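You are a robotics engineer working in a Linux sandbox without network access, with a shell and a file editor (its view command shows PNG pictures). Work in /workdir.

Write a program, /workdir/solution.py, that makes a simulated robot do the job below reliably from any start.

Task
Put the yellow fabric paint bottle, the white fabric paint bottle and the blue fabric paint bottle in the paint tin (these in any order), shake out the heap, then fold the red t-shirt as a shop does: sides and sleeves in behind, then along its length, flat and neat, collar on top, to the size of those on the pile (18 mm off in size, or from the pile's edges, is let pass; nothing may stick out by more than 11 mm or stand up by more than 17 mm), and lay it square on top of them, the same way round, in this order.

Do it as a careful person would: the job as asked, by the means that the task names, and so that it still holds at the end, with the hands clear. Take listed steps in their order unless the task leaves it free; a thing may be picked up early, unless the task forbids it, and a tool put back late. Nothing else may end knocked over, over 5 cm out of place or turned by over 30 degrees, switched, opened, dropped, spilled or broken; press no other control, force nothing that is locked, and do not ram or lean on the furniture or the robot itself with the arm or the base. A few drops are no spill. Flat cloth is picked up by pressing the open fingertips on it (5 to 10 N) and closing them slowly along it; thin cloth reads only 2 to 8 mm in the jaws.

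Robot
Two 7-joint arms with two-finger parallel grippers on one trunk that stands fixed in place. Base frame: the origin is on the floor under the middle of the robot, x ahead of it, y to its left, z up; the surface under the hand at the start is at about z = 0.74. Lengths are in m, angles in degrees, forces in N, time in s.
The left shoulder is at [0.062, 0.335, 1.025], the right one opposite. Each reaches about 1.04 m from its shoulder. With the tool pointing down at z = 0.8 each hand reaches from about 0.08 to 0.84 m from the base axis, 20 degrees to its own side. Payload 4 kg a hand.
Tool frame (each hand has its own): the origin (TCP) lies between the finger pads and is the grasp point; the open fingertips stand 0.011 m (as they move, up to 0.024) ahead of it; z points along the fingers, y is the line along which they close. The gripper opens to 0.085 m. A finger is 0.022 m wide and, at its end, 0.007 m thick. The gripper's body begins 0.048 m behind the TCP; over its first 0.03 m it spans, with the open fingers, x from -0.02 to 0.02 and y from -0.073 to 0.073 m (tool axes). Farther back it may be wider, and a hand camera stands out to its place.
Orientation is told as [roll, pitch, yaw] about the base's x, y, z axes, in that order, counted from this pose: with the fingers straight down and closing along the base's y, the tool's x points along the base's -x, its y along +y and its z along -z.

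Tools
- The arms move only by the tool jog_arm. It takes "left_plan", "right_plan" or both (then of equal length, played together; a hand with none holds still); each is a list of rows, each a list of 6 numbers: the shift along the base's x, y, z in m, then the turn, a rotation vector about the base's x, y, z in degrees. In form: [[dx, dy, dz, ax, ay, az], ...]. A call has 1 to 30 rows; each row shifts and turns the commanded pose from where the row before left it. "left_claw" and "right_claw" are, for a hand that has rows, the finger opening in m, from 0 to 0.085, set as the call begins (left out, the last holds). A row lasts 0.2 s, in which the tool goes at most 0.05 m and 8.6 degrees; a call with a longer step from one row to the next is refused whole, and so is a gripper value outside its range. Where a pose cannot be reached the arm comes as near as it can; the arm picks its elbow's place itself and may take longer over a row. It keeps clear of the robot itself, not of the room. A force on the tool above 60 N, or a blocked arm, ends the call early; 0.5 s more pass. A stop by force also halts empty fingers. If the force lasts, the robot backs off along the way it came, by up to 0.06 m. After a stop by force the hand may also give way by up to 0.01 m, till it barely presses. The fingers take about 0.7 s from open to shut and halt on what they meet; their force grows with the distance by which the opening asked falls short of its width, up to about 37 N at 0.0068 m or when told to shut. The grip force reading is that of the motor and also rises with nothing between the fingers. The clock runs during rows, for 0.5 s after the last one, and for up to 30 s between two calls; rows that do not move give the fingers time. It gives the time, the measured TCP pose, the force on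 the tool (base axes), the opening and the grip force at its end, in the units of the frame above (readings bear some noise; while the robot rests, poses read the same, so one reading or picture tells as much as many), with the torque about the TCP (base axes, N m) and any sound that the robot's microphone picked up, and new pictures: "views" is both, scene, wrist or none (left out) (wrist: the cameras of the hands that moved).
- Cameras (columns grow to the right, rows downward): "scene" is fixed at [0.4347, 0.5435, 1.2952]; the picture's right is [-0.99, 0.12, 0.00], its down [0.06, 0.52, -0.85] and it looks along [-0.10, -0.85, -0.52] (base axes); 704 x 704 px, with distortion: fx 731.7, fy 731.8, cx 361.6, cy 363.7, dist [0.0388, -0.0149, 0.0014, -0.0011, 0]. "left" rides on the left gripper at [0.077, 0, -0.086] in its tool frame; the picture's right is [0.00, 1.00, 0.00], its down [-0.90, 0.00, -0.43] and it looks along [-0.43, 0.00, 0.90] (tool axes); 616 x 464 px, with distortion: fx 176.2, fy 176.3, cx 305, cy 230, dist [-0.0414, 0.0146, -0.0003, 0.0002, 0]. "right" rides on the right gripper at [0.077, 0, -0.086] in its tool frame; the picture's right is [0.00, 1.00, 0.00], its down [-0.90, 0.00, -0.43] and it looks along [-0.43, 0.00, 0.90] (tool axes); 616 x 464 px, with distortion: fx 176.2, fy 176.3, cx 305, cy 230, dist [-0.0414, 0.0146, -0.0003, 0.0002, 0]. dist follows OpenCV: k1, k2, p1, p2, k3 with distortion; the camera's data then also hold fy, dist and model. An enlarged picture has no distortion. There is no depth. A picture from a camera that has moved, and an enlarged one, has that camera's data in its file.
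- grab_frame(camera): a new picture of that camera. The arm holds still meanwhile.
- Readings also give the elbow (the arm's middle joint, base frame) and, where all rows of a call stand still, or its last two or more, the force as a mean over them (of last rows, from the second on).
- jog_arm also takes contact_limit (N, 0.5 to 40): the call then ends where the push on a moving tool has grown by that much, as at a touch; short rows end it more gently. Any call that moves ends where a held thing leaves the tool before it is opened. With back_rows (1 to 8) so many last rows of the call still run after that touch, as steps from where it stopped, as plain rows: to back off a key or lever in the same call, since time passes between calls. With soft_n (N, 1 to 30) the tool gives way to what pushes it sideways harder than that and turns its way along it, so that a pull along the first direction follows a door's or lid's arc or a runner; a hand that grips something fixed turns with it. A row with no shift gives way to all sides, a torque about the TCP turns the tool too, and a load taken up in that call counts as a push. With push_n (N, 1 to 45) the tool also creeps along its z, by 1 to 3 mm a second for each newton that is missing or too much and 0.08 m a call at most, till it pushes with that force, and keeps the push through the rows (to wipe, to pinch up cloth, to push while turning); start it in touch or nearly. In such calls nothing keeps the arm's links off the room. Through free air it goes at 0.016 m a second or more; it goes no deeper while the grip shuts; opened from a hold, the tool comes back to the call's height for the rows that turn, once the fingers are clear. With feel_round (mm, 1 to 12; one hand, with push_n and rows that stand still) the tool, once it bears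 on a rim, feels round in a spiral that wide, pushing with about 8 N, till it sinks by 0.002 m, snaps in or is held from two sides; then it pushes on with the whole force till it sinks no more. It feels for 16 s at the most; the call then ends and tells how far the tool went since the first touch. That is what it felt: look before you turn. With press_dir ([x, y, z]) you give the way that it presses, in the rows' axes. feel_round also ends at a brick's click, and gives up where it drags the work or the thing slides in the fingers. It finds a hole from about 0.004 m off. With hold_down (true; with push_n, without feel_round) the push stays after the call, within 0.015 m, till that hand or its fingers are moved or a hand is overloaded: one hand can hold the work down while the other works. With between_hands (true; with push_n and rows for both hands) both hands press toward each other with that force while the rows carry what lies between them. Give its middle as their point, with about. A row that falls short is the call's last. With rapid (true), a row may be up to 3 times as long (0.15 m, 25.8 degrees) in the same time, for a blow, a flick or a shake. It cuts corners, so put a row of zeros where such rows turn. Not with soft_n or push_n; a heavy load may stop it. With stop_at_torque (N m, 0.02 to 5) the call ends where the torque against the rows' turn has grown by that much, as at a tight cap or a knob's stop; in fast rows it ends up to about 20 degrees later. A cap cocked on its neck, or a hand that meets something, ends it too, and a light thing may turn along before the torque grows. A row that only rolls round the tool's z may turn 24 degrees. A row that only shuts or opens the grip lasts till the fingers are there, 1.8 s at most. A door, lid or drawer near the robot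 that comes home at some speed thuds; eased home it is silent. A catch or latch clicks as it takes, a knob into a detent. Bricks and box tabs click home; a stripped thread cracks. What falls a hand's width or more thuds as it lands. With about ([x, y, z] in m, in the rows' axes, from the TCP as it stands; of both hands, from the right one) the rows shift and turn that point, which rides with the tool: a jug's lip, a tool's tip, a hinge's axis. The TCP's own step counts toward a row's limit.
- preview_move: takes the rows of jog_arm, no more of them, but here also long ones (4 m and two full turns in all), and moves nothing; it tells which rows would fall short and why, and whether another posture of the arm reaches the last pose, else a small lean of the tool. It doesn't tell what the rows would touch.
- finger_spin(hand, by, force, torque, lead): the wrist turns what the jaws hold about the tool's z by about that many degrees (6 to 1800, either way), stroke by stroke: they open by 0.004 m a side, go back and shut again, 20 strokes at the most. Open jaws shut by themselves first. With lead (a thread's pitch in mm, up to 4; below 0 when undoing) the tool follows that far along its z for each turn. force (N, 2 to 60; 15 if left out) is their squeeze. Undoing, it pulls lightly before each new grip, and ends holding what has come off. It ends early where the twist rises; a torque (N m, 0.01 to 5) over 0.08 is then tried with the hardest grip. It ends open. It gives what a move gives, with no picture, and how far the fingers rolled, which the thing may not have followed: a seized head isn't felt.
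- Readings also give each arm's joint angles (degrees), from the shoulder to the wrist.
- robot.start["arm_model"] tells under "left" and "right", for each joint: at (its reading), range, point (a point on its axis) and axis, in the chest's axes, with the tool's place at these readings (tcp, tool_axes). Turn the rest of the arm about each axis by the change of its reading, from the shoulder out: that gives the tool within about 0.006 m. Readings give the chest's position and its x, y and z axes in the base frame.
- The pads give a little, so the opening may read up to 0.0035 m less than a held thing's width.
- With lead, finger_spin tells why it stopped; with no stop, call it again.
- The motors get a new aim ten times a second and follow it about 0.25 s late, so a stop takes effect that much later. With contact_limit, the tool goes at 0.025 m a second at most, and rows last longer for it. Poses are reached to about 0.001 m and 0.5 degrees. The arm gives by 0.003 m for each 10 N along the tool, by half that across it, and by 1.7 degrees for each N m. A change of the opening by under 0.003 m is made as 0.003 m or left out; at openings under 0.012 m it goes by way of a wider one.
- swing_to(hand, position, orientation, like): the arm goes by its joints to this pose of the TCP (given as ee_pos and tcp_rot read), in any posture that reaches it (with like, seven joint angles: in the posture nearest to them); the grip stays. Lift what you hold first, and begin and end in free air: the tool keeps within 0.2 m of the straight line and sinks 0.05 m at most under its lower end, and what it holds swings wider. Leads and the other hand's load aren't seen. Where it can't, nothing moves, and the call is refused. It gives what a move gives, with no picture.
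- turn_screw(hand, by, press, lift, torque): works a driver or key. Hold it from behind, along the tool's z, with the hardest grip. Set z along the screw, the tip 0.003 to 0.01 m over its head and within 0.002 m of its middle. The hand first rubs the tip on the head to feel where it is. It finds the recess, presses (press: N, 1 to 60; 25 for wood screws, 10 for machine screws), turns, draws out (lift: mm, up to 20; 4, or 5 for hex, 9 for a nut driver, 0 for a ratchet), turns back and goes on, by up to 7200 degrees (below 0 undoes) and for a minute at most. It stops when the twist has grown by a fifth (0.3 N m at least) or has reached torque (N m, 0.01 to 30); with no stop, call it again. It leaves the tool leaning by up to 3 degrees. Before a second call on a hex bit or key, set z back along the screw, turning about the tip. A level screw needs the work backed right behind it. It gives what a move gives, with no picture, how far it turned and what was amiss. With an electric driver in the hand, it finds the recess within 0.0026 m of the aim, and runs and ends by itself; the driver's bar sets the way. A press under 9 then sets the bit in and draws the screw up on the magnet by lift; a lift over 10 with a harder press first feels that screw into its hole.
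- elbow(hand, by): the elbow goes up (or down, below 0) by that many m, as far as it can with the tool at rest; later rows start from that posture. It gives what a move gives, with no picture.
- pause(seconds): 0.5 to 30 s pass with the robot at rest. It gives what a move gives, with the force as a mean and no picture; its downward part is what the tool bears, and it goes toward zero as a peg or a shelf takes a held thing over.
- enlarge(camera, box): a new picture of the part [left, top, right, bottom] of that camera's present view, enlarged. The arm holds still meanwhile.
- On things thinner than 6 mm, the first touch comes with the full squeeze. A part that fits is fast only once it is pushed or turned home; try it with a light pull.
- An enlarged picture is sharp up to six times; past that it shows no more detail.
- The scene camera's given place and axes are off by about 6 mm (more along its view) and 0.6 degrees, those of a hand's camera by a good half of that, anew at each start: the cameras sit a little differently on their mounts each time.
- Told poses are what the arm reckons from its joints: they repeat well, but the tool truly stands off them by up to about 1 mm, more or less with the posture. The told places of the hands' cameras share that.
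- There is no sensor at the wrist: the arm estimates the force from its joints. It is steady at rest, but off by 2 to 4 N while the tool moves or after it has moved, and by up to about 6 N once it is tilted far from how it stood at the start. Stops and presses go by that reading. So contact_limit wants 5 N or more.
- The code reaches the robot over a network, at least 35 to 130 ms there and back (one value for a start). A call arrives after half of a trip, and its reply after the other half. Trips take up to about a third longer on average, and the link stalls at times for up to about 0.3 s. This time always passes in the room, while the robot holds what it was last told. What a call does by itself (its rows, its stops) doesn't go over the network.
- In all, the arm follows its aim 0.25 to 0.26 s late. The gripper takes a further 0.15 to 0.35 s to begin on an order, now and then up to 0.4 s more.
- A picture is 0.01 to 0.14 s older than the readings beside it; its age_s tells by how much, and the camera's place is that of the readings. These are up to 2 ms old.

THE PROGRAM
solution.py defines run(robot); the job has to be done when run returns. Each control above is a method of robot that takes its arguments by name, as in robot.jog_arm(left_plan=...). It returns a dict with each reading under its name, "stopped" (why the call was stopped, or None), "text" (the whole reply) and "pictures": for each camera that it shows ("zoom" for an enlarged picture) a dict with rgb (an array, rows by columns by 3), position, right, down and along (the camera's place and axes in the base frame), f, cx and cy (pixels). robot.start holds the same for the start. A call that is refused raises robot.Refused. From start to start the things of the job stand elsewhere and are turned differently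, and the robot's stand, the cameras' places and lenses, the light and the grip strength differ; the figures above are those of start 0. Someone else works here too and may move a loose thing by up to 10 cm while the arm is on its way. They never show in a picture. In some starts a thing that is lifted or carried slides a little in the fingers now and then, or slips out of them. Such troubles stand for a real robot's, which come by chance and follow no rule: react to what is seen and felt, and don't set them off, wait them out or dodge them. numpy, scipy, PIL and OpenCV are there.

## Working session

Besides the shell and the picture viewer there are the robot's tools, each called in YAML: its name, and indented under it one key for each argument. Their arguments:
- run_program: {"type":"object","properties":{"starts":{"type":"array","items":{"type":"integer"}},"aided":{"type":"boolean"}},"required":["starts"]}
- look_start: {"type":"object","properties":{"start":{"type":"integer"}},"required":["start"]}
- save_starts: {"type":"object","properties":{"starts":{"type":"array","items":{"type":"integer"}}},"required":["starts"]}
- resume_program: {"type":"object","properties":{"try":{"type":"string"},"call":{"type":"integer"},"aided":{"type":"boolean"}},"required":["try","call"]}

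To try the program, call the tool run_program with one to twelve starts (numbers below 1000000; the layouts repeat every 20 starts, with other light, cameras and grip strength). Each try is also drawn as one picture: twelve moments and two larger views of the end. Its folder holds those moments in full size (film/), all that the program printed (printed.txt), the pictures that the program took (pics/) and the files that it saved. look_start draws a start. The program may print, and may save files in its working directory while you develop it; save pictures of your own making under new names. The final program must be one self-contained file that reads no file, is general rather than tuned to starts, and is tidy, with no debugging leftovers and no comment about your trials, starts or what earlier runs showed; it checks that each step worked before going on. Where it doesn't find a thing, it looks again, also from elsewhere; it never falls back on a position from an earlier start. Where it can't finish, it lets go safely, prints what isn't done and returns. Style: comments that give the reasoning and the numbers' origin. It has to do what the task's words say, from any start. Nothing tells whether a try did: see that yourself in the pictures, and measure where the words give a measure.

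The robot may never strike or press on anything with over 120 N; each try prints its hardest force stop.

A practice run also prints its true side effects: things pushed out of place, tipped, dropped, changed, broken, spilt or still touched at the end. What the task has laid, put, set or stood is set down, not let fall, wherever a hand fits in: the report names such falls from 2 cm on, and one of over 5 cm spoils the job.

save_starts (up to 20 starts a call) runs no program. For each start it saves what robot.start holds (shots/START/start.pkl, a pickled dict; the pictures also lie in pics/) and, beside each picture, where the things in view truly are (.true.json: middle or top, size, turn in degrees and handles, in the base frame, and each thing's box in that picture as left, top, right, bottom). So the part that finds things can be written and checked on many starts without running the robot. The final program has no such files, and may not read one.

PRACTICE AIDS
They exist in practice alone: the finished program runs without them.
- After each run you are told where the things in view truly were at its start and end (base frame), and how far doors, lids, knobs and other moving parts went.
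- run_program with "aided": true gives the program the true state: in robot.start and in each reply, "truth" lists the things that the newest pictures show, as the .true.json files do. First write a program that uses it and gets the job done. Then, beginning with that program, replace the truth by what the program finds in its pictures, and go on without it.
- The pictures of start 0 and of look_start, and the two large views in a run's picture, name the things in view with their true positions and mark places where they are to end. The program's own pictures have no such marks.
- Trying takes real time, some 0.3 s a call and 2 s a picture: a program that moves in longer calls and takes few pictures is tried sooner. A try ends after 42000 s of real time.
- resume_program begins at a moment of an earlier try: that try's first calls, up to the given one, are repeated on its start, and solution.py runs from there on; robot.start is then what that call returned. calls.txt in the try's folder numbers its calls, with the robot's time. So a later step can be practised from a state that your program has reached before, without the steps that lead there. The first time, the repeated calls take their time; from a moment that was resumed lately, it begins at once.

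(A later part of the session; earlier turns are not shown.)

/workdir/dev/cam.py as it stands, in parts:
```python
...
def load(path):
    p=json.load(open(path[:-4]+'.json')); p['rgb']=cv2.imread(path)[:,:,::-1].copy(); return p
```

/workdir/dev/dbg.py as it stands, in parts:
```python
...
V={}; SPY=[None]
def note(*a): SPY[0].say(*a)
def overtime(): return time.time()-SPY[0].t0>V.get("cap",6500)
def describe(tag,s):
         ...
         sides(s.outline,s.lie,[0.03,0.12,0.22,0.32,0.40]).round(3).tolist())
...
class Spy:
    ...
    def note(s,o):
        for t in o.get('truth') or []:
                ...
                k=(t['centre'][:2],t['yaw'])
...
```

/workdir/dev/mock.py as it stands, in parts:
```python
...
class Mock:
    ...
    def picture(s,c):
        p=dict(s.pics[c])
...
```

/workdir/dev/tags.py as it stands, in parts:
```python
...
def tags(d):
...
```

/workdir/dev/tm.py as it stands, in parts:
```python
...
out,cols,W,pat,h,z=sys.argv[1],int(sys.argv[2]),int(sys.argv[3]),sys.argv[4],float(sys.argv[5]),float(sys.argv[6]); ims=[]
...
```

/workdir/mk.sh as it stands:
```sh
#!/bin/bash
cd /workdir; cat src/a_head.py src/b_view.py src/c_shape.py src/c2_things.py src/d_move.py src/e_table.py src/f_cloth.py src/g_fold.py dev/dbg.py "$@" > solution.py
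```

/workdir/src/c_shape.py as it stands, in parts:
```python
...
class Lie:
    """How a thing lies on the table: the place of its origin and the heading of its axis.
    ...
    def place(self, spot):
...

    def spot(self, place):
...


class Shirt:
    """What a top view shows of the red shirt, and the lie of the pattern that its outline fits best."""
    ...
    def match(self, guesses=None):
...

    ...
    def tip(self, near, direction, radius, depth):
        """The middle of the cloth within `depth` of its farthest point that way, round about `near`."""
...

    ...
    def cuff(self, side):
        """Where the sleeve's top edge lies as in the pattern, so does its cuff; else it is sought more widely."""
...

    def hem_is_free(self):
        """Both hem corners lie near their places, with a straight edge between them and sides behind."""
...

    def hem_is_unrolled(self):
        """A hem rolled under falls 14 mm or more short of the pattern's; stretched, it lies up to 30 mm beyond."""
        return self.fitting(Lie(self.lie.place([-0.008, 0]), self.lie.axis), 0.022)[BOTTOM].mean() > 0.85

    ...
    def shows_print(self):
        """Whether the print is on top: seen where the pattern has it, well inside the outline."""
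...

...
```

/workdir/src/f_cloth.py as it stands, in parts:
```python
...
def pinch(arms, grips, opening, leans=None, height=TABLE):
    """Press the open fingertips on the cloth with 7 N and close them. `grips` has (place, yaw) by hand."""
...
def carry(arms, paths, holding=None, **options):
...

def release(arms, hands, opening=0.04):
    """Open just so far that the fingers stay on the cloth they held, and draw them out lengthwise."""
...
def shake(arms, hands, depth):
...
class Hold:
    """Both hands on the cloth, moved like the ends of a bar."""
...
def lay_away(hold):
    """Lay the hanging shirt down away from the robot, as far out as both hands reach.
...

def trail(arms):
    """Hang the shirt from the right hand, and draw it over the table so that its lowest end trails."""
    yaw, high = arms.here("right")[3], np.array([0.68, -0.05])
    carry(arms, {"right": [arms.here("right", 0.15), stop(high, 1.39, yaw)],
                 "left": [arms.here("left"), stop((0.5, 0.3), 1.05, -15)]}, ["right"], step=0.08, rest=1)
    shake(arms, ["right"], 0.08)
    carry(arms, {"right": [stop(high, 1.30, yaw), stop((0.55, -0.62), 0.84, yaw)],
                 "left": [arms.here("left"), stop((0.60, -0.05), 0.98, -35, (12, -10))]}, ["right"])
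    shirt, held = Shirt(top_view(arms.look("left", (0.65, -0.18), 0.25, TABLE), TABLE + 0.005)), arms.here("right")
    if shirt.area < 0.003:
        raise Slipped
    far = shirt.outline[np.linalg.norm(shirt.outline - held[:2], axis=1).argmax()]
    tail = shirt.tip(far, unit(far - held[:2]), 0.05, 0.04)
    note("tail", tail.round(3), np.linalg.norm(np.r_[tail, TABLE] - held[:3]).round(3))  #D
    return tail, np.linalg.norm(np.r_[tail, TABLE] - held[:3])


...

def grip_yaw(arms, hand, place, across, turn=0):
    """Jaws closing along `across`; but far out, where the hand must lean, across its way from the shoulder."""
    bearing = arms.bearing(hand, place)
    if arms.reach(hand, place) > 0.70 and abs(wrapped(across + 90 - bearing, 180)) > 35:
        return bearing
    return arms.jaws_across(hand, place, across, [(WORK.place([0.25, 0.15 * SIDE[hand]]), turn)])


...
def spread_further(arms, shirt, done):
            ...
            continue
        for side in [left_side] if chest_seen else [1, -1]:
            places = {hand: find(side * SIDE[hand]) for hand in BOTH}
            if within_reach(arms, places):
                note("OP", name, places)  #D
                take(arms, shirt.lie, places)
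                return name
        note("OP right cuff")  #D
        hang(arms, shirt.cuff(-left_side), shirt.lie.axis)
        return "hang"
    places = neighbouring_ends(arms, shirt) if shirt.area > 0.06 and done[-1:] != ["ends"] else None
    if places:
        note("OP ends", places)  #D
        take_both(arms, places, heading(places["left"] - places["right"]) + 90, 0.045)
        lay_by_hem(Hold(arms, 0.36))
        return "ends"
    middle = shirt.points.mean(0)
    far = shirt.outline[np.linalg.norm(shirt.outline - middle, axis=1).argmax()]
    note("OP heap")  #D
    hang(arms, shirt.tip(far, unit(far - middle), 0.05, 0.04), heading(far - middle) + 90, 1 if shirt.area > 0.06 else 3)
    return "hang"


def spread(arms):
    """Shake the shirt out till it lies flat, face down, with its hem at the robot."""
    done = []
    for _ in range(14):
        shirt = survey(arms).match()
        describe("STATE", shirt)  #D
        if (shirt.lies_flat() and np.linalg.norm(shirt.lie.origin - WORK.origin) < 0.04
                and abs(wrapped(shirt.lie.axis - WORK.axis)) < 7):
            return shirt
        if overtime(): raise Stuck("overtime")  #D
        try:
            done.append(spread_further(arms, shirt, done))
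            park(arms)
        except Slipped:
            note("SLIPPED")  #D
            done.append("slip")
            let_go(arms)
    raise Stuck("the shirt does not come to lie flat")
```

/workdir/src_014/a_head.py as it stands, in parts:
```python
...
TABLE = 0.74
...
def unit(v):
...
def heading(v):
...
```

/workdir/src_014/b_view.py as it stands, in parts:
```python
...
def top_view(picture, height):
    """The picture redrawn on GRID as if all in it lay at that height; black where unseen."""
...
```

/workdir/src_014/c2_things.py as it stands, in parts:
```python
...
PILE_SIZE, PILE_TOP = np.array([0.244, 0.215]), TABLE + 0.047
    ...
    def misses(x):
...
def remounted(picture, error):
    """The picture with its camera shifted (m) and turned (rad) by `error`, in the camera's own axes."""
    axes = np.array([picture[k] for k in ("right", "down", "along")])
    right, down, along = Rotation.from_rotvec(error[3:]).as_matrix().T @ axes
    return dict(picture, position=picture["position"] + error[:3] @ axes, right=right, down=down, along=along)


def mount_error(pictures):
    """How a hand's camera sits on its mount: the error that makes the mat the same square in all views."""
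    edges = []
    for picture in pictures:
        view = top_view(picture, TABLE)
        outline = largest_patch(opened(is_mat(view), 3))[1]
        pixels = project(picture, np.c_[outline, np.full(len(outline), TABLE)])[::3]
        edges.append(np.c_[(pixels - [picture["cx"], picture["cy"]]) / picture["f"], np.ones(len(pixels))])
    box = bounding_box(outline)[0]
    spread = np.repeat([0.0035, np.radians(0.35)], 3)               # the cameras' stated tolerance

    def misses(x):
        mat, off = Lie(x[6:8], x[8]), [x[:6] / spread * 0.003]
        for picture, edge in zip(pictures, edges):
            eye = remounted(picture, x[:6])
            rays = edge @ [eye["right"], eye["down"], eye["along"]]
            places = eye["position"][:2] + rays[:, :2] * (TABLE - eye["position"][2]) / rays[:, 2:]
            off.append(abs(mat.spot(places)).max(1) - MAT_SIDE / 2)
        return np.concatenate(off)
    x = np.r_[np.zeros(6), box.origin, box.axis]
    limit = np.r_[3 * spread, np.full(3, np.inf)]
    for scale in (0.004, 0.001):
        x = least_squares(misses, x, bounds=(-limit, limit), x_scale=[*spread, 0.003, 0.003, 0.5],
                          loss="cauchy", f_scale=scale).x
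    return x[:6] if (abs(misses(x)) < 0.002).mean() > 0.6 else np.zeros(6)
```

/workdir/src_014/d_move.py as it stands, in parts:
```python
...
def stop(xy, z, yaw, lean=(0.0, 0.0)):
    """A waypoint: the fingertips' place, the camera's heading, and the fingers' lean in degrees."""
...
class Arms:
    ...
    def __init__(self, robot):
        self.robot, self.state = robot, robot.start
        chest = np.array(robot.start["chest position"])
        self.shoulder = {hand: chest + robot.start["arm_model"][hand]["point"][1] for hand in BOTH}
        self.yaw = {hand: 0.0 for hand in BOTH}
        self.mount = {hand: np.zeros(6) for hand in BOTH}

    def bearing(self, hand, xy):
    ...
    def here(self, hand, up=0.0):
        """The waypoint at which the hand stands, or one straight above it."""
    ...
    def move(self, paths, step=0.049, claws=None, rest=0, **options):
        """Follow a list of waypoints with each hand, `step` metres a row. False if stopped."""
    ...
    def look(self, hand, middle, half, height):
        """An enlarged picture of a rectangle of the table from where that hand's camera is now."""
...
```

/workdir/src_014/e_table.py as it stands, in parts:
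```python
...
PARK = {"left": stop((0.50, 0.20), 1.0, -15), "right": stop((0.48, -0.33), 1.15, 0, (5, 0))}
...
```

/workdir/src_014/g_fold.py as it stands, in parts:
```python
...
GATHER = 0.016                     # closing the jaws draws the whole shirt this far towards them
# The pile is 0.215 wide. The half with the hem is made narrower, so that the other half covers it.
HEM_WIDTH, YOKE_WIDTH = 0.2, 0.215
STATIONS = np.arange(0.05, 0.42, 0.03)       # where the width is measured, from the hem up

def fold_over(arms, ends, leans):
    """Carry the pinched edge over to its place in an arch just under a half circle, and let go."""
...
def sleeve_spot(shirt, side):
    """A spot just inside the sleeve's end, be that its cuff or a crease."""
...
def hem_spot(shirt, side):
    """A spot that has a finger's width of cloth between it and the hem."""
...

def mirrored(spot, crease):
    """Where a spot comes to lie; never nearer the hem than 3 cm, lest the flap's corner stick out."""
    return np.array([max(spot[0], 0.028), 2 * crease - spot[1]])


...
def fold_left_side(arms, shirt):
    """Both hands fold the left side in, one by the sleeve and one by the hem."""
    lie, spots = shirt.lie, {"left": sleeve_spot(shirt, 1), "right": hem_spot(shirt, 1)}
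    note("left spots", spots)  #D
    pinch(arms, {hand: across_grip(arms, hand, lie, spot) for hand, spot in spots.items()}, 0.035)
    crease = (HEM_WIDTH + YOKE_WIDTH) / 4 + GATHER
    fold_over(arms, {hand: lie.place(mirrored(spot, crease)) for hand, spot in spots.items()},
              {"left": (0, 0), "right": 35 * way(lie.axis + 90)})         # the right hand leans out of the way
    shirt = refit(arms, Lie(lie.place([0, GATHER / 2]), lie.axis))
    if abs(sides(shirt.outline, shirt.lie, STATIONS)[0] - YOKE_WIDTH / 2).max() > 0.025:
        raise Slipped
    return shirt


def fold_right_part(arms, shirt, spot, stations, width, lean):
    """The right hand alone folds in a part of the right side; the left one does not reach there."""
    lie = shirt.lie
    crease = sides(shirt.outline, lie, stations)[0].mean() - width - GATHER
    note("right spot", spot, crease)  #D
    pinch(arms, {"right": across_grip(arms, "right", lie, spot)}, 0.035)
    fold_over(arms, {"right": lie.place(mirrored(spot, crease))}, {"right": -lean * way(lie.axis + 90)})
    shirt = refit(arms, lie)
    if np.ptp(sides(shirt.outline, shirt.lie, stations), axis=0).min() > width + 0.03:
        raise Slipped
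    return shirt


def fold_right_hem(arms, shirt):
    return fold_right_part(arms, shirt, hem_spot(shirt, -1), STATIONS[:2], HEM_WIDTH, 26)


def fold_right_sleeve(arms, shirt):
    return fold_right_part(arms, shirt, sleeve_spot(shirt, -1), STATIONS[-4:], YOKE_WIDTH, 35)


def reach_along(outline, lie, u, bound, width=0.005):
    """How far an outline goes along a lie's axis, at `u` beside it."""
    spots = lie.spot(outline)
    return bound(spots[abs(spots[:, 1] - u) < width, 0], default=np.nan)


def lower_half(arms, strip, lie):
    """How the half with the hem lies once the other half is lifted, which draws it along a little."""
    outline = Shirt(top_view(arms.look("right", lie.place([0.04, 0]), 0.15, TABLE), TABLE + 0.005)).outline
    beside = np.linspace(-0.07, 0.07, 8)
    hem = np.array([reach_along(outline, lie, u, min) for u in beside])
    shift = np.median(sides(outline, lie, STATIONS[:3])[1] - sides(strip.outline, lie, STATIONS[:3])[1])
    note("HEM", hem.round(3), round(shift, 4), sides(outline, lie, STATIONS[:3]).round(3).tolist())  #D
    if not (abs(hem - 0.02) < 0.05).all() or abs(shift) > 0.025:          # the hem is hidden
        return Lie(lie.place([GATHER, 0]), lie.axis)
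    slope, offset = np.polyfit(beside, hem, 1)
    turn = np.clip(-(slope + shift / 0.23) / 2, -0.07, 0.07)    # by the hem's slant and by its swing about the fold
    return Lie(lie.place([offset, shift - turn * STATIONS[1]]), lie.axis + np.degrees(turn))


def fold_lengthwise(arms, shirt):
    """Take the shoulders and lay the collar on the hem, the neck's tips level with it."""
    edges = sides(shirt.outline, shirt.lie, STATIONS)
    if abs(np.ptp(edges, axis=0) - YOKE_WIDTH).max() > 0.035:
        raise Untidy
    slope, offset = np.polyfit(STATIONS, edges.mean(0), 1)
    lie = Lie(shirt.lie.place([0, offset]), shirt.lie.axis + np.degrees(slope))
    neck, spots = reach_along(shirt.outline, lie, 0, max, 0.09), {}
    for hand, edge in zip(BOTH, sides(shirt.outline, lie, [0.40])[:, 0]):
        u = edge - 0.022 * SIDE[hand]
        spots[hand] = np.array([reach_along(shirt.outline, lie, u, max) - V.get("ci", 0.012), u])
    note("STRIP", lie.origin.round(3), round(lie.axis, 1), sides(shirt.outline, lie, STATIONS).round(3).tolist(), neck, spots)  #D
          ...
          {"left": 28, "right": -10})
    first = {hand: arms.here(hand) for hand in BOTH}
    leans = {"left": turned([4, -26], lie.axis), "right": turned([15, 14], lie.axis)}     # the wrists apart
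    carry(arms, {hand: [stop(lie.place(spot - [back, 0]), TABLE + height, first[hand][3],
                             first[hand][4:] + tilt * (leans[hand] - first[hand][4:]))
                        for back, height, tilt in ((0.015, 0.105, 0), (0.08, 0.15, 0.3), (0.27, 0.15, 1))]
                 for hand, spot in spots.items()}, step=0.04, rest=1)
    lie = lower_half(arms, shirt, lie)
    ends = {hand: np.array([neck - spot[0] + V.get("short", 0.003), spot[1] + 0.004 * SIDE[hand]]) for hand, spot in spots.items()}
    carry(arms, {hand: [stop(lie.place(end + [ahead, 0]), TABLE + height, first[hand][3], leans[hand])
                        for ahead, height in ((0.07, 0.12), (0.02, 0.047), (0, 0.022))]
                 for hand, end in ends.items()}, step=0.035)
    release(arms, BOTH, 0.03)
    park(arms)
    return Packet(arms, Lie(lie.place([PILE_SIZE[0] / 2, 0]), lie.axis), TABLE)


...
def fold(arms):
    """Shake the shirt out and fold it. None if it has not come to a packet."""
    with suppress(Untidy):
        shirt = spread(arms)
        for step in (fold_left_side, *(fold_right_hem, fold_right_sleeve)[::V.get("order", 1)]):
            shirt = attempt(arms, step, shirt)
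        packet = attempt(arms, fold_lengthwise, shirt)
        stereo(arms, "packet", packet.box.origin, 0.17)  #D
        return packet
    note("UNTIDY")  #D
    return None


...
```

View /workdir/v/a.jpg

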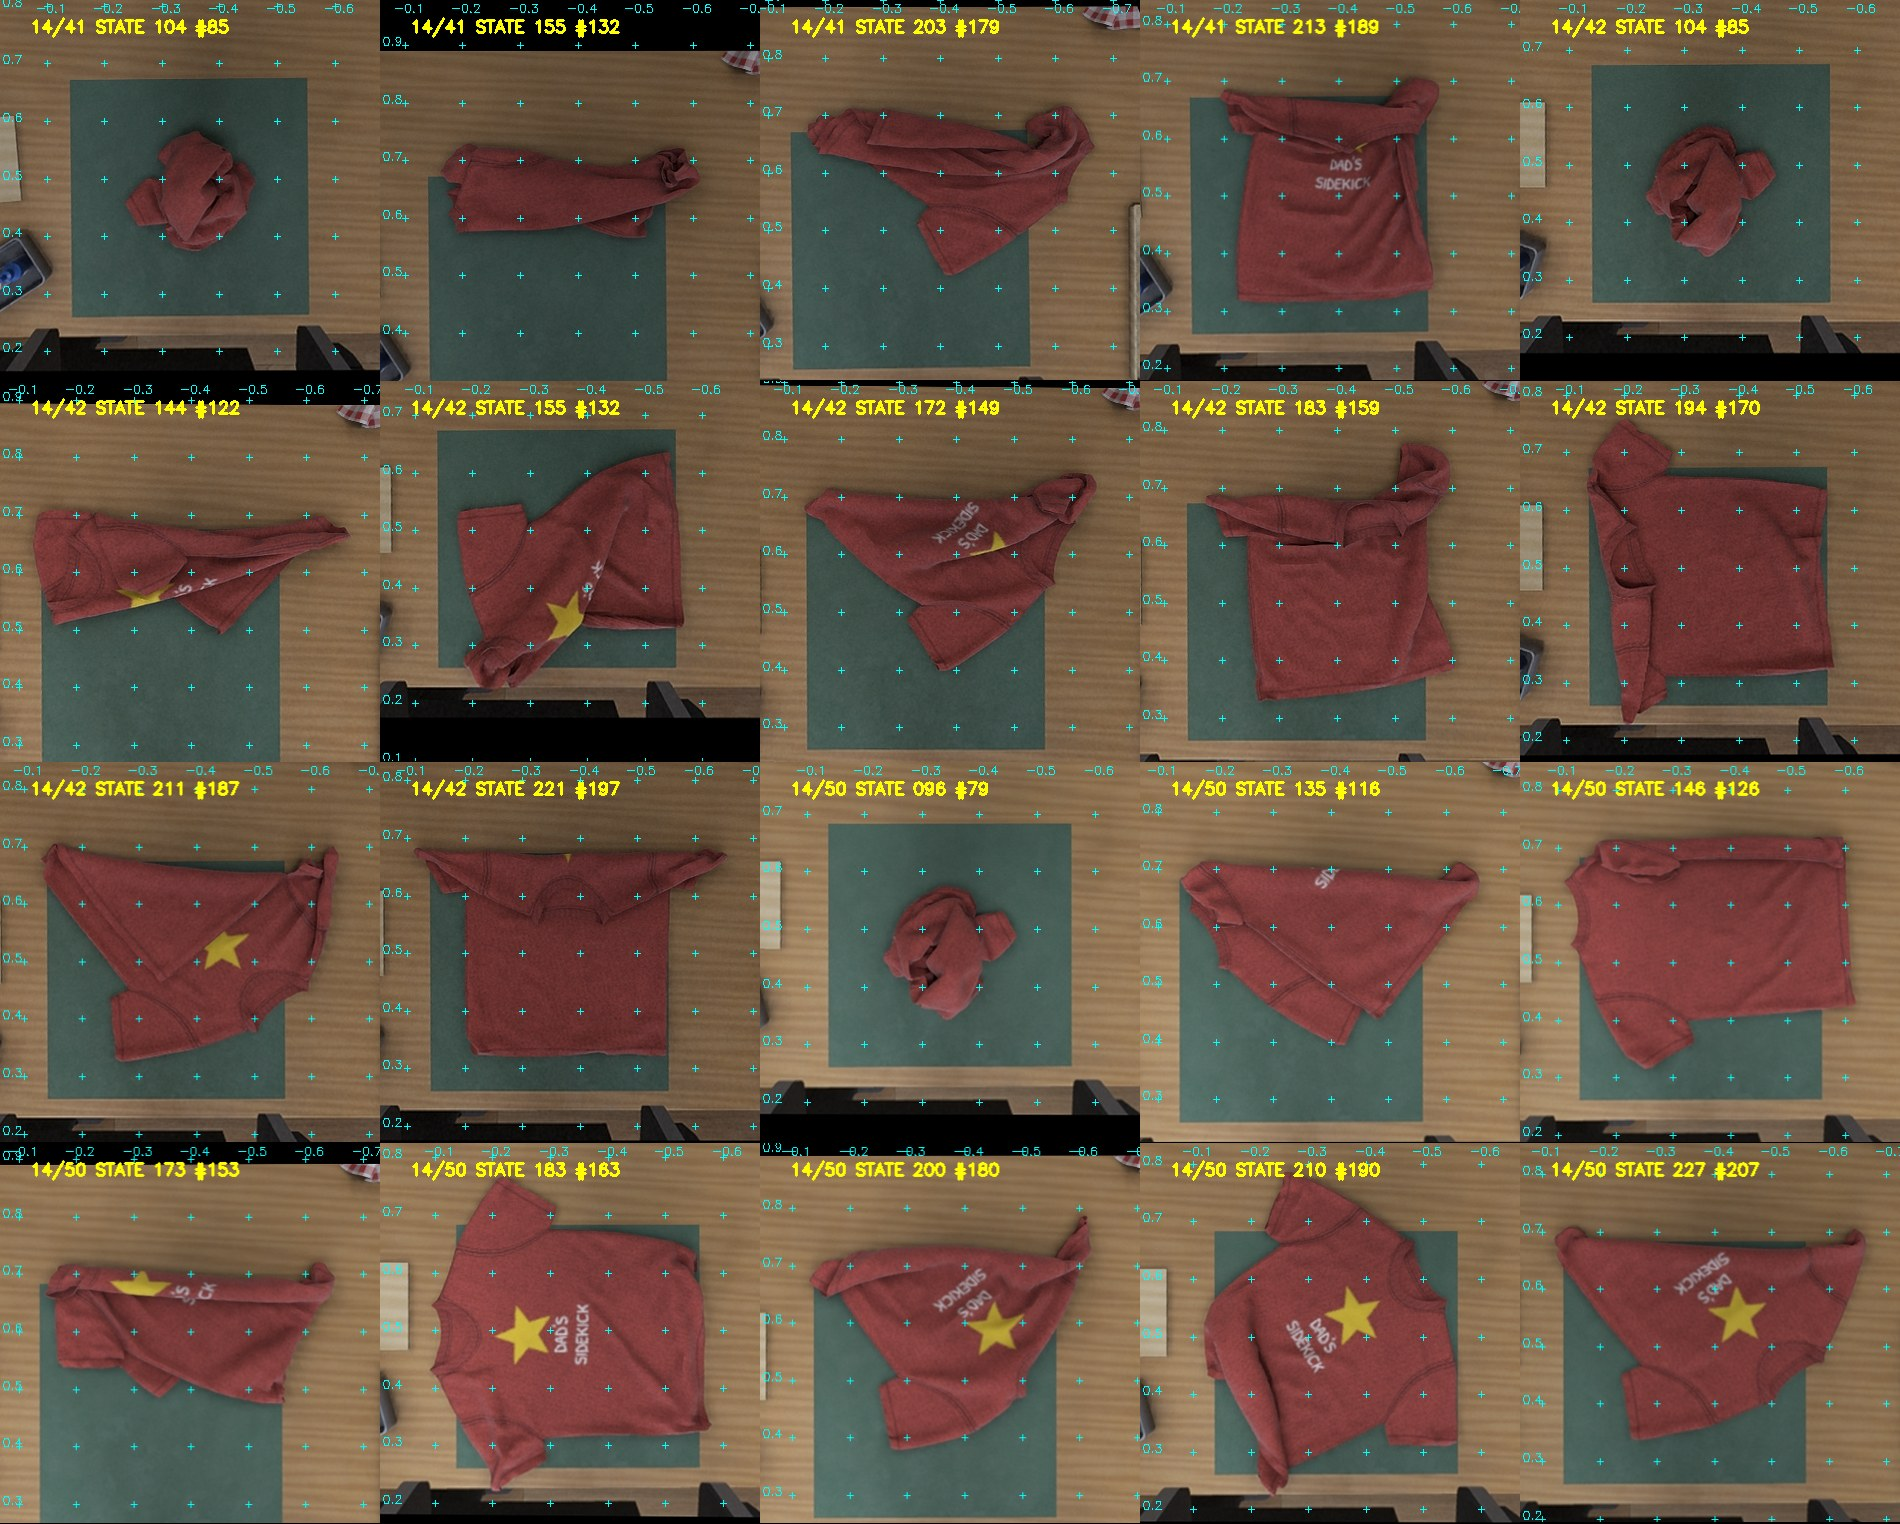

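```bash
cd /workdir; python3 - <<'E'
def sub(f,a,b):
    s=open(f).read(); assert s.count(a)==1,(f,a,s.count(a)); open(f,'w').write(s.replace(a,b))
f='src/c_shape.py'
sub(f,'''    def hem_is_unrolled(self):''','''    def try_near_hem(self):
        """Take the two corners nearest the robot for the hem's, if they look like it."""
        left, right = (self.tip(self.points.mean(0), np.array([-1, side]), 1, 0.004) for side in (1, -1))
        matched, self.lie = self.lie, Lie((left + right) / 2, heading(left - right) - 90)
        if not self.hem_is_free():
            self.lie = matched

    def hem_is_unrolled(self):''')
f='src/f_cloth.py'
sub(f,'''        describe("STATE", shirt)  #D
''','''        if done[-1:] == ["cuffs"] and not shirt.hem_is_free():  # a muddled yoke misleads the match
            shirt.try_near_hem()
        describe("STATE", shirt)  #D
''')
s=open(f).read()
a=s.index('def trail(arms):'); b=s.index('def grip_yaw(')
s=s[:a]+'''def trail(arms, place, across):
    """Hang the shirt from the right hand, and draw it over the table so that its lowest end trails.

    Gives the place of that end, and its distance from the hand.
    """
    pinch(arms, {"right": (place, grip_yaw(arms, "right", place, across))}, 0.05)
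    yaw, high = arms.here("right")[3], np.array([0.68, -0.05])
    carry(arms, {"right": [arms.here("right", 0.15), stop(high, 1.39, yaw)],
                 "left": [arms.here("left"), stop((0.5, 0.3), 1.05, -15)]}, ["right"], step=0.08, rest=1)
    shake(arms, ["right"], 0.08)
    carry(arms, {"right": [stop(high, 1.30, yaw), stop((0.55, -0.62), 0.84, yaw)],
                 "left": [arms.here("left"), stop((0.60, -0.05), 0.98, -35, (12, -10))]}, ["right"])
    shirt, held = Shirt(top_view(arms.look("left", (0.65, -0.18), 0.25, TABLE), TABLE + 0.005)), arms.here("right")
    if shirt.area < 0.003:
        raise Slipped
    far = shirt.outline[np.linalg.norm(shirt.outline - held[:2], axis=1).argmax()]
    tail = shirt.tip(far, unit(far - held[:2]), 0.05, 0.04)
    note("tail", tail.round(3), np.linalg.norm(np.r_[tail, TABLE] - held[:3]).round(3))  #D
    return tail, np.linalg.norm(np.r_[tail, TABLE] - held[:3])


def hang(arms, place, across, by_cuff=False):
    """Hang the shirt from a cuff, take the hem's corner that then hangs lowest, and shake it out between them.

    Those two lie over 0.40 apart. A shorter tail tells of a grip somewhere in the body; hanging the
    shirt by its tail twice more then leads to a hem corner and from there to a cuff.
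    """
    tail, span = trail(arms, place, across)
    for _ in range(0 if by_cuff or span > 0.40 else 2):
        arms.move({"right": [arms.here("right", -0.06)], "left": [PARK["left"]]})
        release(arms, ["right"], 0.06)
        tail, span = trail(arms, tail, 0)
    pinch(arms, {"left": (tail, arms.bearing("left", tail))}, 0.05)
    lay_away(Hold(arms, 0.52))


'''+s[b:]
open(f,'w').write(s)
sub(f,'hang(arms, shirt.cuff(-left_side), shirt.lie.axis)','hang(arms, shirt.cuff(-left_side), shirt.lie.axis, by_cuff=True)')
sub(f,'heading(far - middle) + 90, 1 if shirt.area > 0.06 else 3)','heading(far - middle) + 90)')
f='src/c2_things.py'
sub(f,'''    """The picture with its camera shifted (m) and turned (rad) by `error`, in the camera's own axes."""
    axes = np.array([picture[k] for k in ("right", "down", "along")])
    right, down, along = Rotation.from_rotvec(error[3:]).as_matrix().T @ axes''','''    """The picture with its camera shifted (m) and turned (rad) by `error`, in the camera's own axes."""
    axes = np.array([picture[k] for k in ("right", "down", "along")])
    right, down, along = Rotation.from_rotvec(error[3:]).as_matrix().T @ axes''')
E
cat > dev/s2.py <<'E'
import sys,re; sys.path[:0]=['/workdir','/workdir/dev']
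from cam import *; from tags import tags; import solution as so
for r in sys.argv[1:]:
    d='/workdir/runs/'+r; Z=sorted(__import__('glob').glob(d+'/pics/*_zoom.png')); L=open(d+'/log.txt').read().split('\n')
    ops=[l.split()[1] for l in L if l.startswith('OP ')]
    for k,t in enumerate([t for t in tags(d) if t[0]=='STATE']):
        if k and k<=len(ops) and ops[k-1]=='cuffs':
            s=so.Shirt(so.top_view(load(t[1]),0.745)).match(); a=s.hem_is_free()
            if not a: s.try_near_hem()
            print(r,t[1][-12:-9],a,s.hem_is_free(),s.lie.origin.round(3),round(s.lie.axis),s.shows_print(),'%.3f'%s.area)
E
./mk.sh dev/w7.py; python3 dev/s2.py 014_start41 014_start42 014_start50 013_start21 013_start22 013_start26 013_start28 012_start20 012_start25 012_start27 012_start33 012_start36 012_start39
cat > dev/s3.py <<'E'
import sys,re,glob; sys.path[:0]=['/workdir','/workdir/dev']
from cam import *; from tags import tags; import solution as so
np.set_printoptions(suppress=True,linewidth=200)
for r in sys.argv[1:]:
    d='/workdir/runs/'+r; Z=sorted(glob.glob(d+'/pics/*_zoom.png')); k=-1
    for l in open(d+'/log.txt'):
        if re.match(r'\d+ enlarge',l): k+=1
        if l.startswith('mount'): print(r,so.mount_error([load(z) for z in Z[k-2:k+1]]).round(4),l.strip())
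E
python3 dev/s3.py 014_start41 014_start42 014_start49 014_start50 014_start53 014_start56
```

```text
014_start41 213 False True [ 0.332 -0.393] 3 True 0.113
014_start42 183 False True [ 0.363 -0.431] 9 False 0.120
014_start42 221 True True [ 0.328 -0.378] 0 False 0.131
014_start50 146 False False [ 0.583 -0.598] 90 False 0.151
013_start21 172 True True [ 0.505 -0.384] 16 False 0.132
013_start22 154 True True [ 0.36  -0.388] 1 True 0.126
013_start22 182 True True [ 0.334 -0.372] 0 False 0.131
013_start26 156 False True [ 0.347 -0.413] 3 False 0.108
013_start26 210 True True [ 0.344 -0.308] -15 False 0.137
013_start28 307 True True [ 0.517 -0.39 ] 16 False 0.133
014_start41 [ 0.001  -0.002  -0.0067 -0.0047  0.003  -0.0001] mount [ 0.001  -0.002  -0.0067 -0.0047  0.003  -0.0001]
014_start42 [ 0.007  -0.002  -0.0056  0.0006 -0.0004 -0.0002] mount [ 0.007  -0.002  -0.0056  0.0006 -0.0004 -0.0002]
014_start49 [-0.0015  0.0044 -0.0078  0.001   0.0015 -0.0004] mount [-0.0015  0.0044 -0.0078  0.001   0.0015 -0.0004]
014_start50 [-0.0009 -0.0001  0.0074  0.0008  0.0017  0.0183] mount [-0.0009 -0.0001  0.0074  0.0008  0.0017  0.0183]
014_start53 [-0.0005 -0.0011  0.0005  0.0002 -0.001   0.0005] mount [-0.0005 -0.0011  0.0005  0.0002 -0.001   0.0005]
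014_start56 [ 0.0003 -0.0018 -0.     -0.0115  0.0074 -0.0183] mount [ 0.0003 -0.0018 -0.     -0.0115  0.0074 -0.0183]
```

```bash
cd /workdir; python3 - <<'E'
def sub(f,a,b):
    s=open(f).read(); assert s.count(a)==1,(f,a,s.count(a)); open(f,'w').write(s.replace(a,b))
f='src/c2_things.py'
sub(f,'''    """The picture with its camera shifted (m) and turned (rad) by `error`, in the camera's own axes."""''','''    """The picture with its camera shifted (three figures, m) and tilted (two, rad), in the camera's own axes."""''')
sub(f,'Rotation.from_rotvec(error[3:])','Rotation.from_rotvec([*error[3:5], 0])')
sub(f,'''    """How a hand's camera sits on its mount: the error that makes the mat the same square in all views."""''','''    """How a hand's camera sits on its mount: the error that makes the mat the same square in all views.

    A roll of the camera cannot be told from a turn of the mat, so it is left out.
    """''')
sub(f,'np.repeat([0.0035, np.radians(0.35)], 3)               #','np.repeat([0.0035, np.radians(0.35)], [3, 2])          #')
sub(f,'Lie(x[6:8], x[8]), [x[:6] / spread * 0.003]','Lie(x[5:7], x[7]), [x[:5] / spread * 0.003]')
sub(f,'remounted(picture, x[:6])','remounted(picture, x[:5])')
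sub(f,'np.r_[np.zeros(6), box.origin','np.r_[np.zeros(5), box.origin')
sub(f,'return x[:6] if (abs(misses(x)) < 0.002).mean() > 0.6 else np.zeros(6)','return x[:5] if (abs(misses(x)) < 0.002).mean() > 0.6 else np.zeros(5)')
sub('src/d_move.py','np.zeros(6) for hand','np.zeros(5) for hand')
f='src/g_fold.py'
sub(f,'''# The pile is 0.215 wide. The half with the hem is made narrower, so that the other half covers it.
HEM_WIDTH, YOKE_WIDTH = 0.2, 0.215
''','''# The widths asked at the two grips. Between them the cloth bulges by 2 to 3 cm, to the pile's 0.215;
# the half with the hem is made narrower, so that the other half covers it.
HEM_WIDTH, YOKE_WIDTH = 0.18, 0.2
''')
sub(f,'''def mirrored(spot, crease):
    """Where a spot comes to lie; never nearer the hem than 3 cm, lest the flap's corner stick out."""
    return np.array([max(spot[0], 0.028), 2 * crease - spot[1]])
''','''def reach_along(outline, lie, u, bound, width=0.005):
    """How far an outline goes along a lie's axis, at `u` beside it."""
    spots = lie.spot(outline)
    return bound(spots[abs(spots[:, 1] - u) < width, 0], default=np.nan)


def folded_place(shirt, spot, crease):
    """Where a spot is to lie. One at the hem goes 6 mm further in, lest the flap's corner stick out."""
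    v = spot[0] if spot[0] > 0.15 else reach_along(shirt.outline, shirt.lie, 0, min) + 0.028
    return shirt.lie.place([v, 2 * crease - spot[1]])
''')
sub(f,'''def reach_along(outline, lie, u, bound, width=0.005):
    """How far an outline goes along a lie's axis, at `u` beside it."""
    spots = lie.spot(outline)
    return bound(spots[abs(spots[:, 1] - u) < width, 0], default=np.nan)


def lower_half''','def lower_half')
sub(f,'''    crease = (HEM_WIDTH + YOKE_WIDTH) / 4 + GATHER
    fold_over(arms, {hand: lie.place(mirrored(spot, crease)) for''','''    crease = YOKE_WIDTH / 2 + GATHER
    fold_over(arms, {hand: folded_place(shirt, spot, crease) for''')
sub(f,'STATIONS)[0] - YOKE_WIDTH / 2).max() > 0.025','STATIONS)[0] - PILE_SIZE[1] / 2).max() > 0.025')
sub(f,'width - GATHER\n','width - GATHER\n')
sub(f,'{"right": lie.place(mirrored(spot, crease))}','{"right": folded_place(shirt, spot, crease)}')
sub(f,'axis=0).min() > width + 0.03:','axis=0).min() > PILE_SIZE[1] + 0.02:')
sub(f,'abs(np.ptp(edges, axis=0) - YOKE_WIDTH).max() > 0.035','abs(np.ptp(edges, axis=0) - PILE_SIZE[1]).max() > 0.04')
sub(f,'V.get("short", 0.003)','V.get("short", 0.008)')
sub(f,'''        for step in (fold_left_side, *(fold_right_hem, fold_right_sleeve)[::V.get("order", 1)]):''','''        for step in (fold_left_side, fold_right_sleeve, fold_right_hem):''')
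sub(f,'''def fold_right_hem(arms, shirt):
    return fold_right_part(arms, shirt, hem_spot(shirt, -1), STATIONS[:2], HEM_WIDTH, 26)


def fold_right_sleeve(arms, shirt):
    return fold_right_part(arms, shirt, sleeve_spot(shirt, -1), STATIONS[-4:], YOKE_WIDTH, 35)
''','''def fold_right_sleeve(arms, shirt):
    return fold_right_part(arms, shirt, sleeve_spot(shirt, -1), STATIONS[-4:], YOKE_WIDTH, 35)


def fold_right_hem(arms, shirt):
    return fold_right_part(arms, shirt, hem_spot(shirt, -1), STATIONS[:2], HEM_WIDTH, 26)
''')
E
sed -i 's/V.get("cap",6500)/V.get("cap",9000)/' dev/dbg.py
./mk.sh dev/w7.py; python3 dev/s3.py 014_start41 014_start42 014_start49 014_start50 014_start53 014_start56; grep -E "spot|STRIP|HEM " runs/014_start49/log.txt | cut -c1-400;  python3 dev/tm.py v/a.jpg 4 470 'FOLD|PACKET|LAID' 0.28 0.745 014_start49 014_start53
```

```text
014_start41 [ 0.001  -0.002  -0.0067 -0.0047  0.0029] mount [ 0.001  -0.002  -0.0067 -0.0047  0.003  -0.0001]
014_start42 [ 0.007  -0.002  -0.0056  0.0006 -0.0005] mount [ 0.007  -0.002  -0.0056  0.0006 -0.0004 -0.0002]
014_start49 [-0.0015  0.0044 -0.0078  0.001   0.0013] mount [-0.0015  0.0044 -0.0078  0.001   0.0015 -0.0004]
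014_start50 [-0.0023  0.      0.0075  0.0011  0.0104] mount [-0.0009 -0.0001  0.0074  0.0008  0.0017  0.0183]
014_start53 [-0.0005 -0.0011  0.0005  0.0002 -0.0009] mount [-0.0005 -0.0011  0.0005  0.0002 -0.001   0.0005]
014_start56 [ 0.0013 -0.0021 -0.0002 -0.0121 -0.0004] mount [ 0.0003 -0.0018 -0.     -0.0115  0.0074 -0.0183]
STATE 0.138 [ 0.328 -0.384] 0.0 HEM    1.00 1.00 0.00 [[0.178, 0.178, 0.178, 0.248, 0.0], [-0.176, -0.176, -0.178, -0.246, 0.0]]
STATE 0.173 [ 0.289 -0.39 ] 16.0 HEM YOKE   0.71 1.00 1.00 [[0.184, 0.181, 0.179, 0.218, 0.199], [-0.175, -0.175, -0.178, -0.212, -0.202]]
STATE 0.172 [ 0.299 -0.367] -4.0 HEM YOKE  FLAT 1.00 1.00 1.00 [[0.18, 0.18, 0.179, 0.23, 0.191], [-0.173, -0.175, -0.176, -0.221, -0.201]]
STATE 0.174 [ 0.289 -0.39 ] 16.0 HEM YOKE  FLAT 0.98 1.00 1.00 [[0.182, 0.18, 0.179, 0.226, 0.199], [-0.173, -0.175, -0.18, -0.223, -0.211]]
left spots {'left': ([0.337     , 0.20706244]), 'right': ([0.00900967, 0.16345286])}
right spot [ 0.337      -0.20974396] -0.12181279933105461
right spot [ 0.03207302 -0.15552582] -0.10598053161630518
STRIP [ 0.288 -0.386] 15.5 [[0.113, 0.115, 0.116, 0.116, 0.115, 0.114, 0.114, 0.112, 0.108, 0.108, 0.107, 0.106, 0.107], [-0.11, -0.115, -0.117, -0.118, -0.117, -0.115, -0.113, -0.111, -0.109, -0.107, -0.105, -0.109, -0.107]] 0.473751957706245 {'left': ([0.44281907, 0.08478131]), 'right': ([ 0.4486331 , -0.08608154])}
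HEM [0.003 0.004 0.004 0.005 0.006 0.007 0.007 0.007] 0.0025 [[0.124, 0.13, 0.131], [-0.108, -0.111, -0.115]]
drag spots {'left': ([0.10666672, 0.08994842]), 'right': ([ 0.10928071, -0.08666788])}
```

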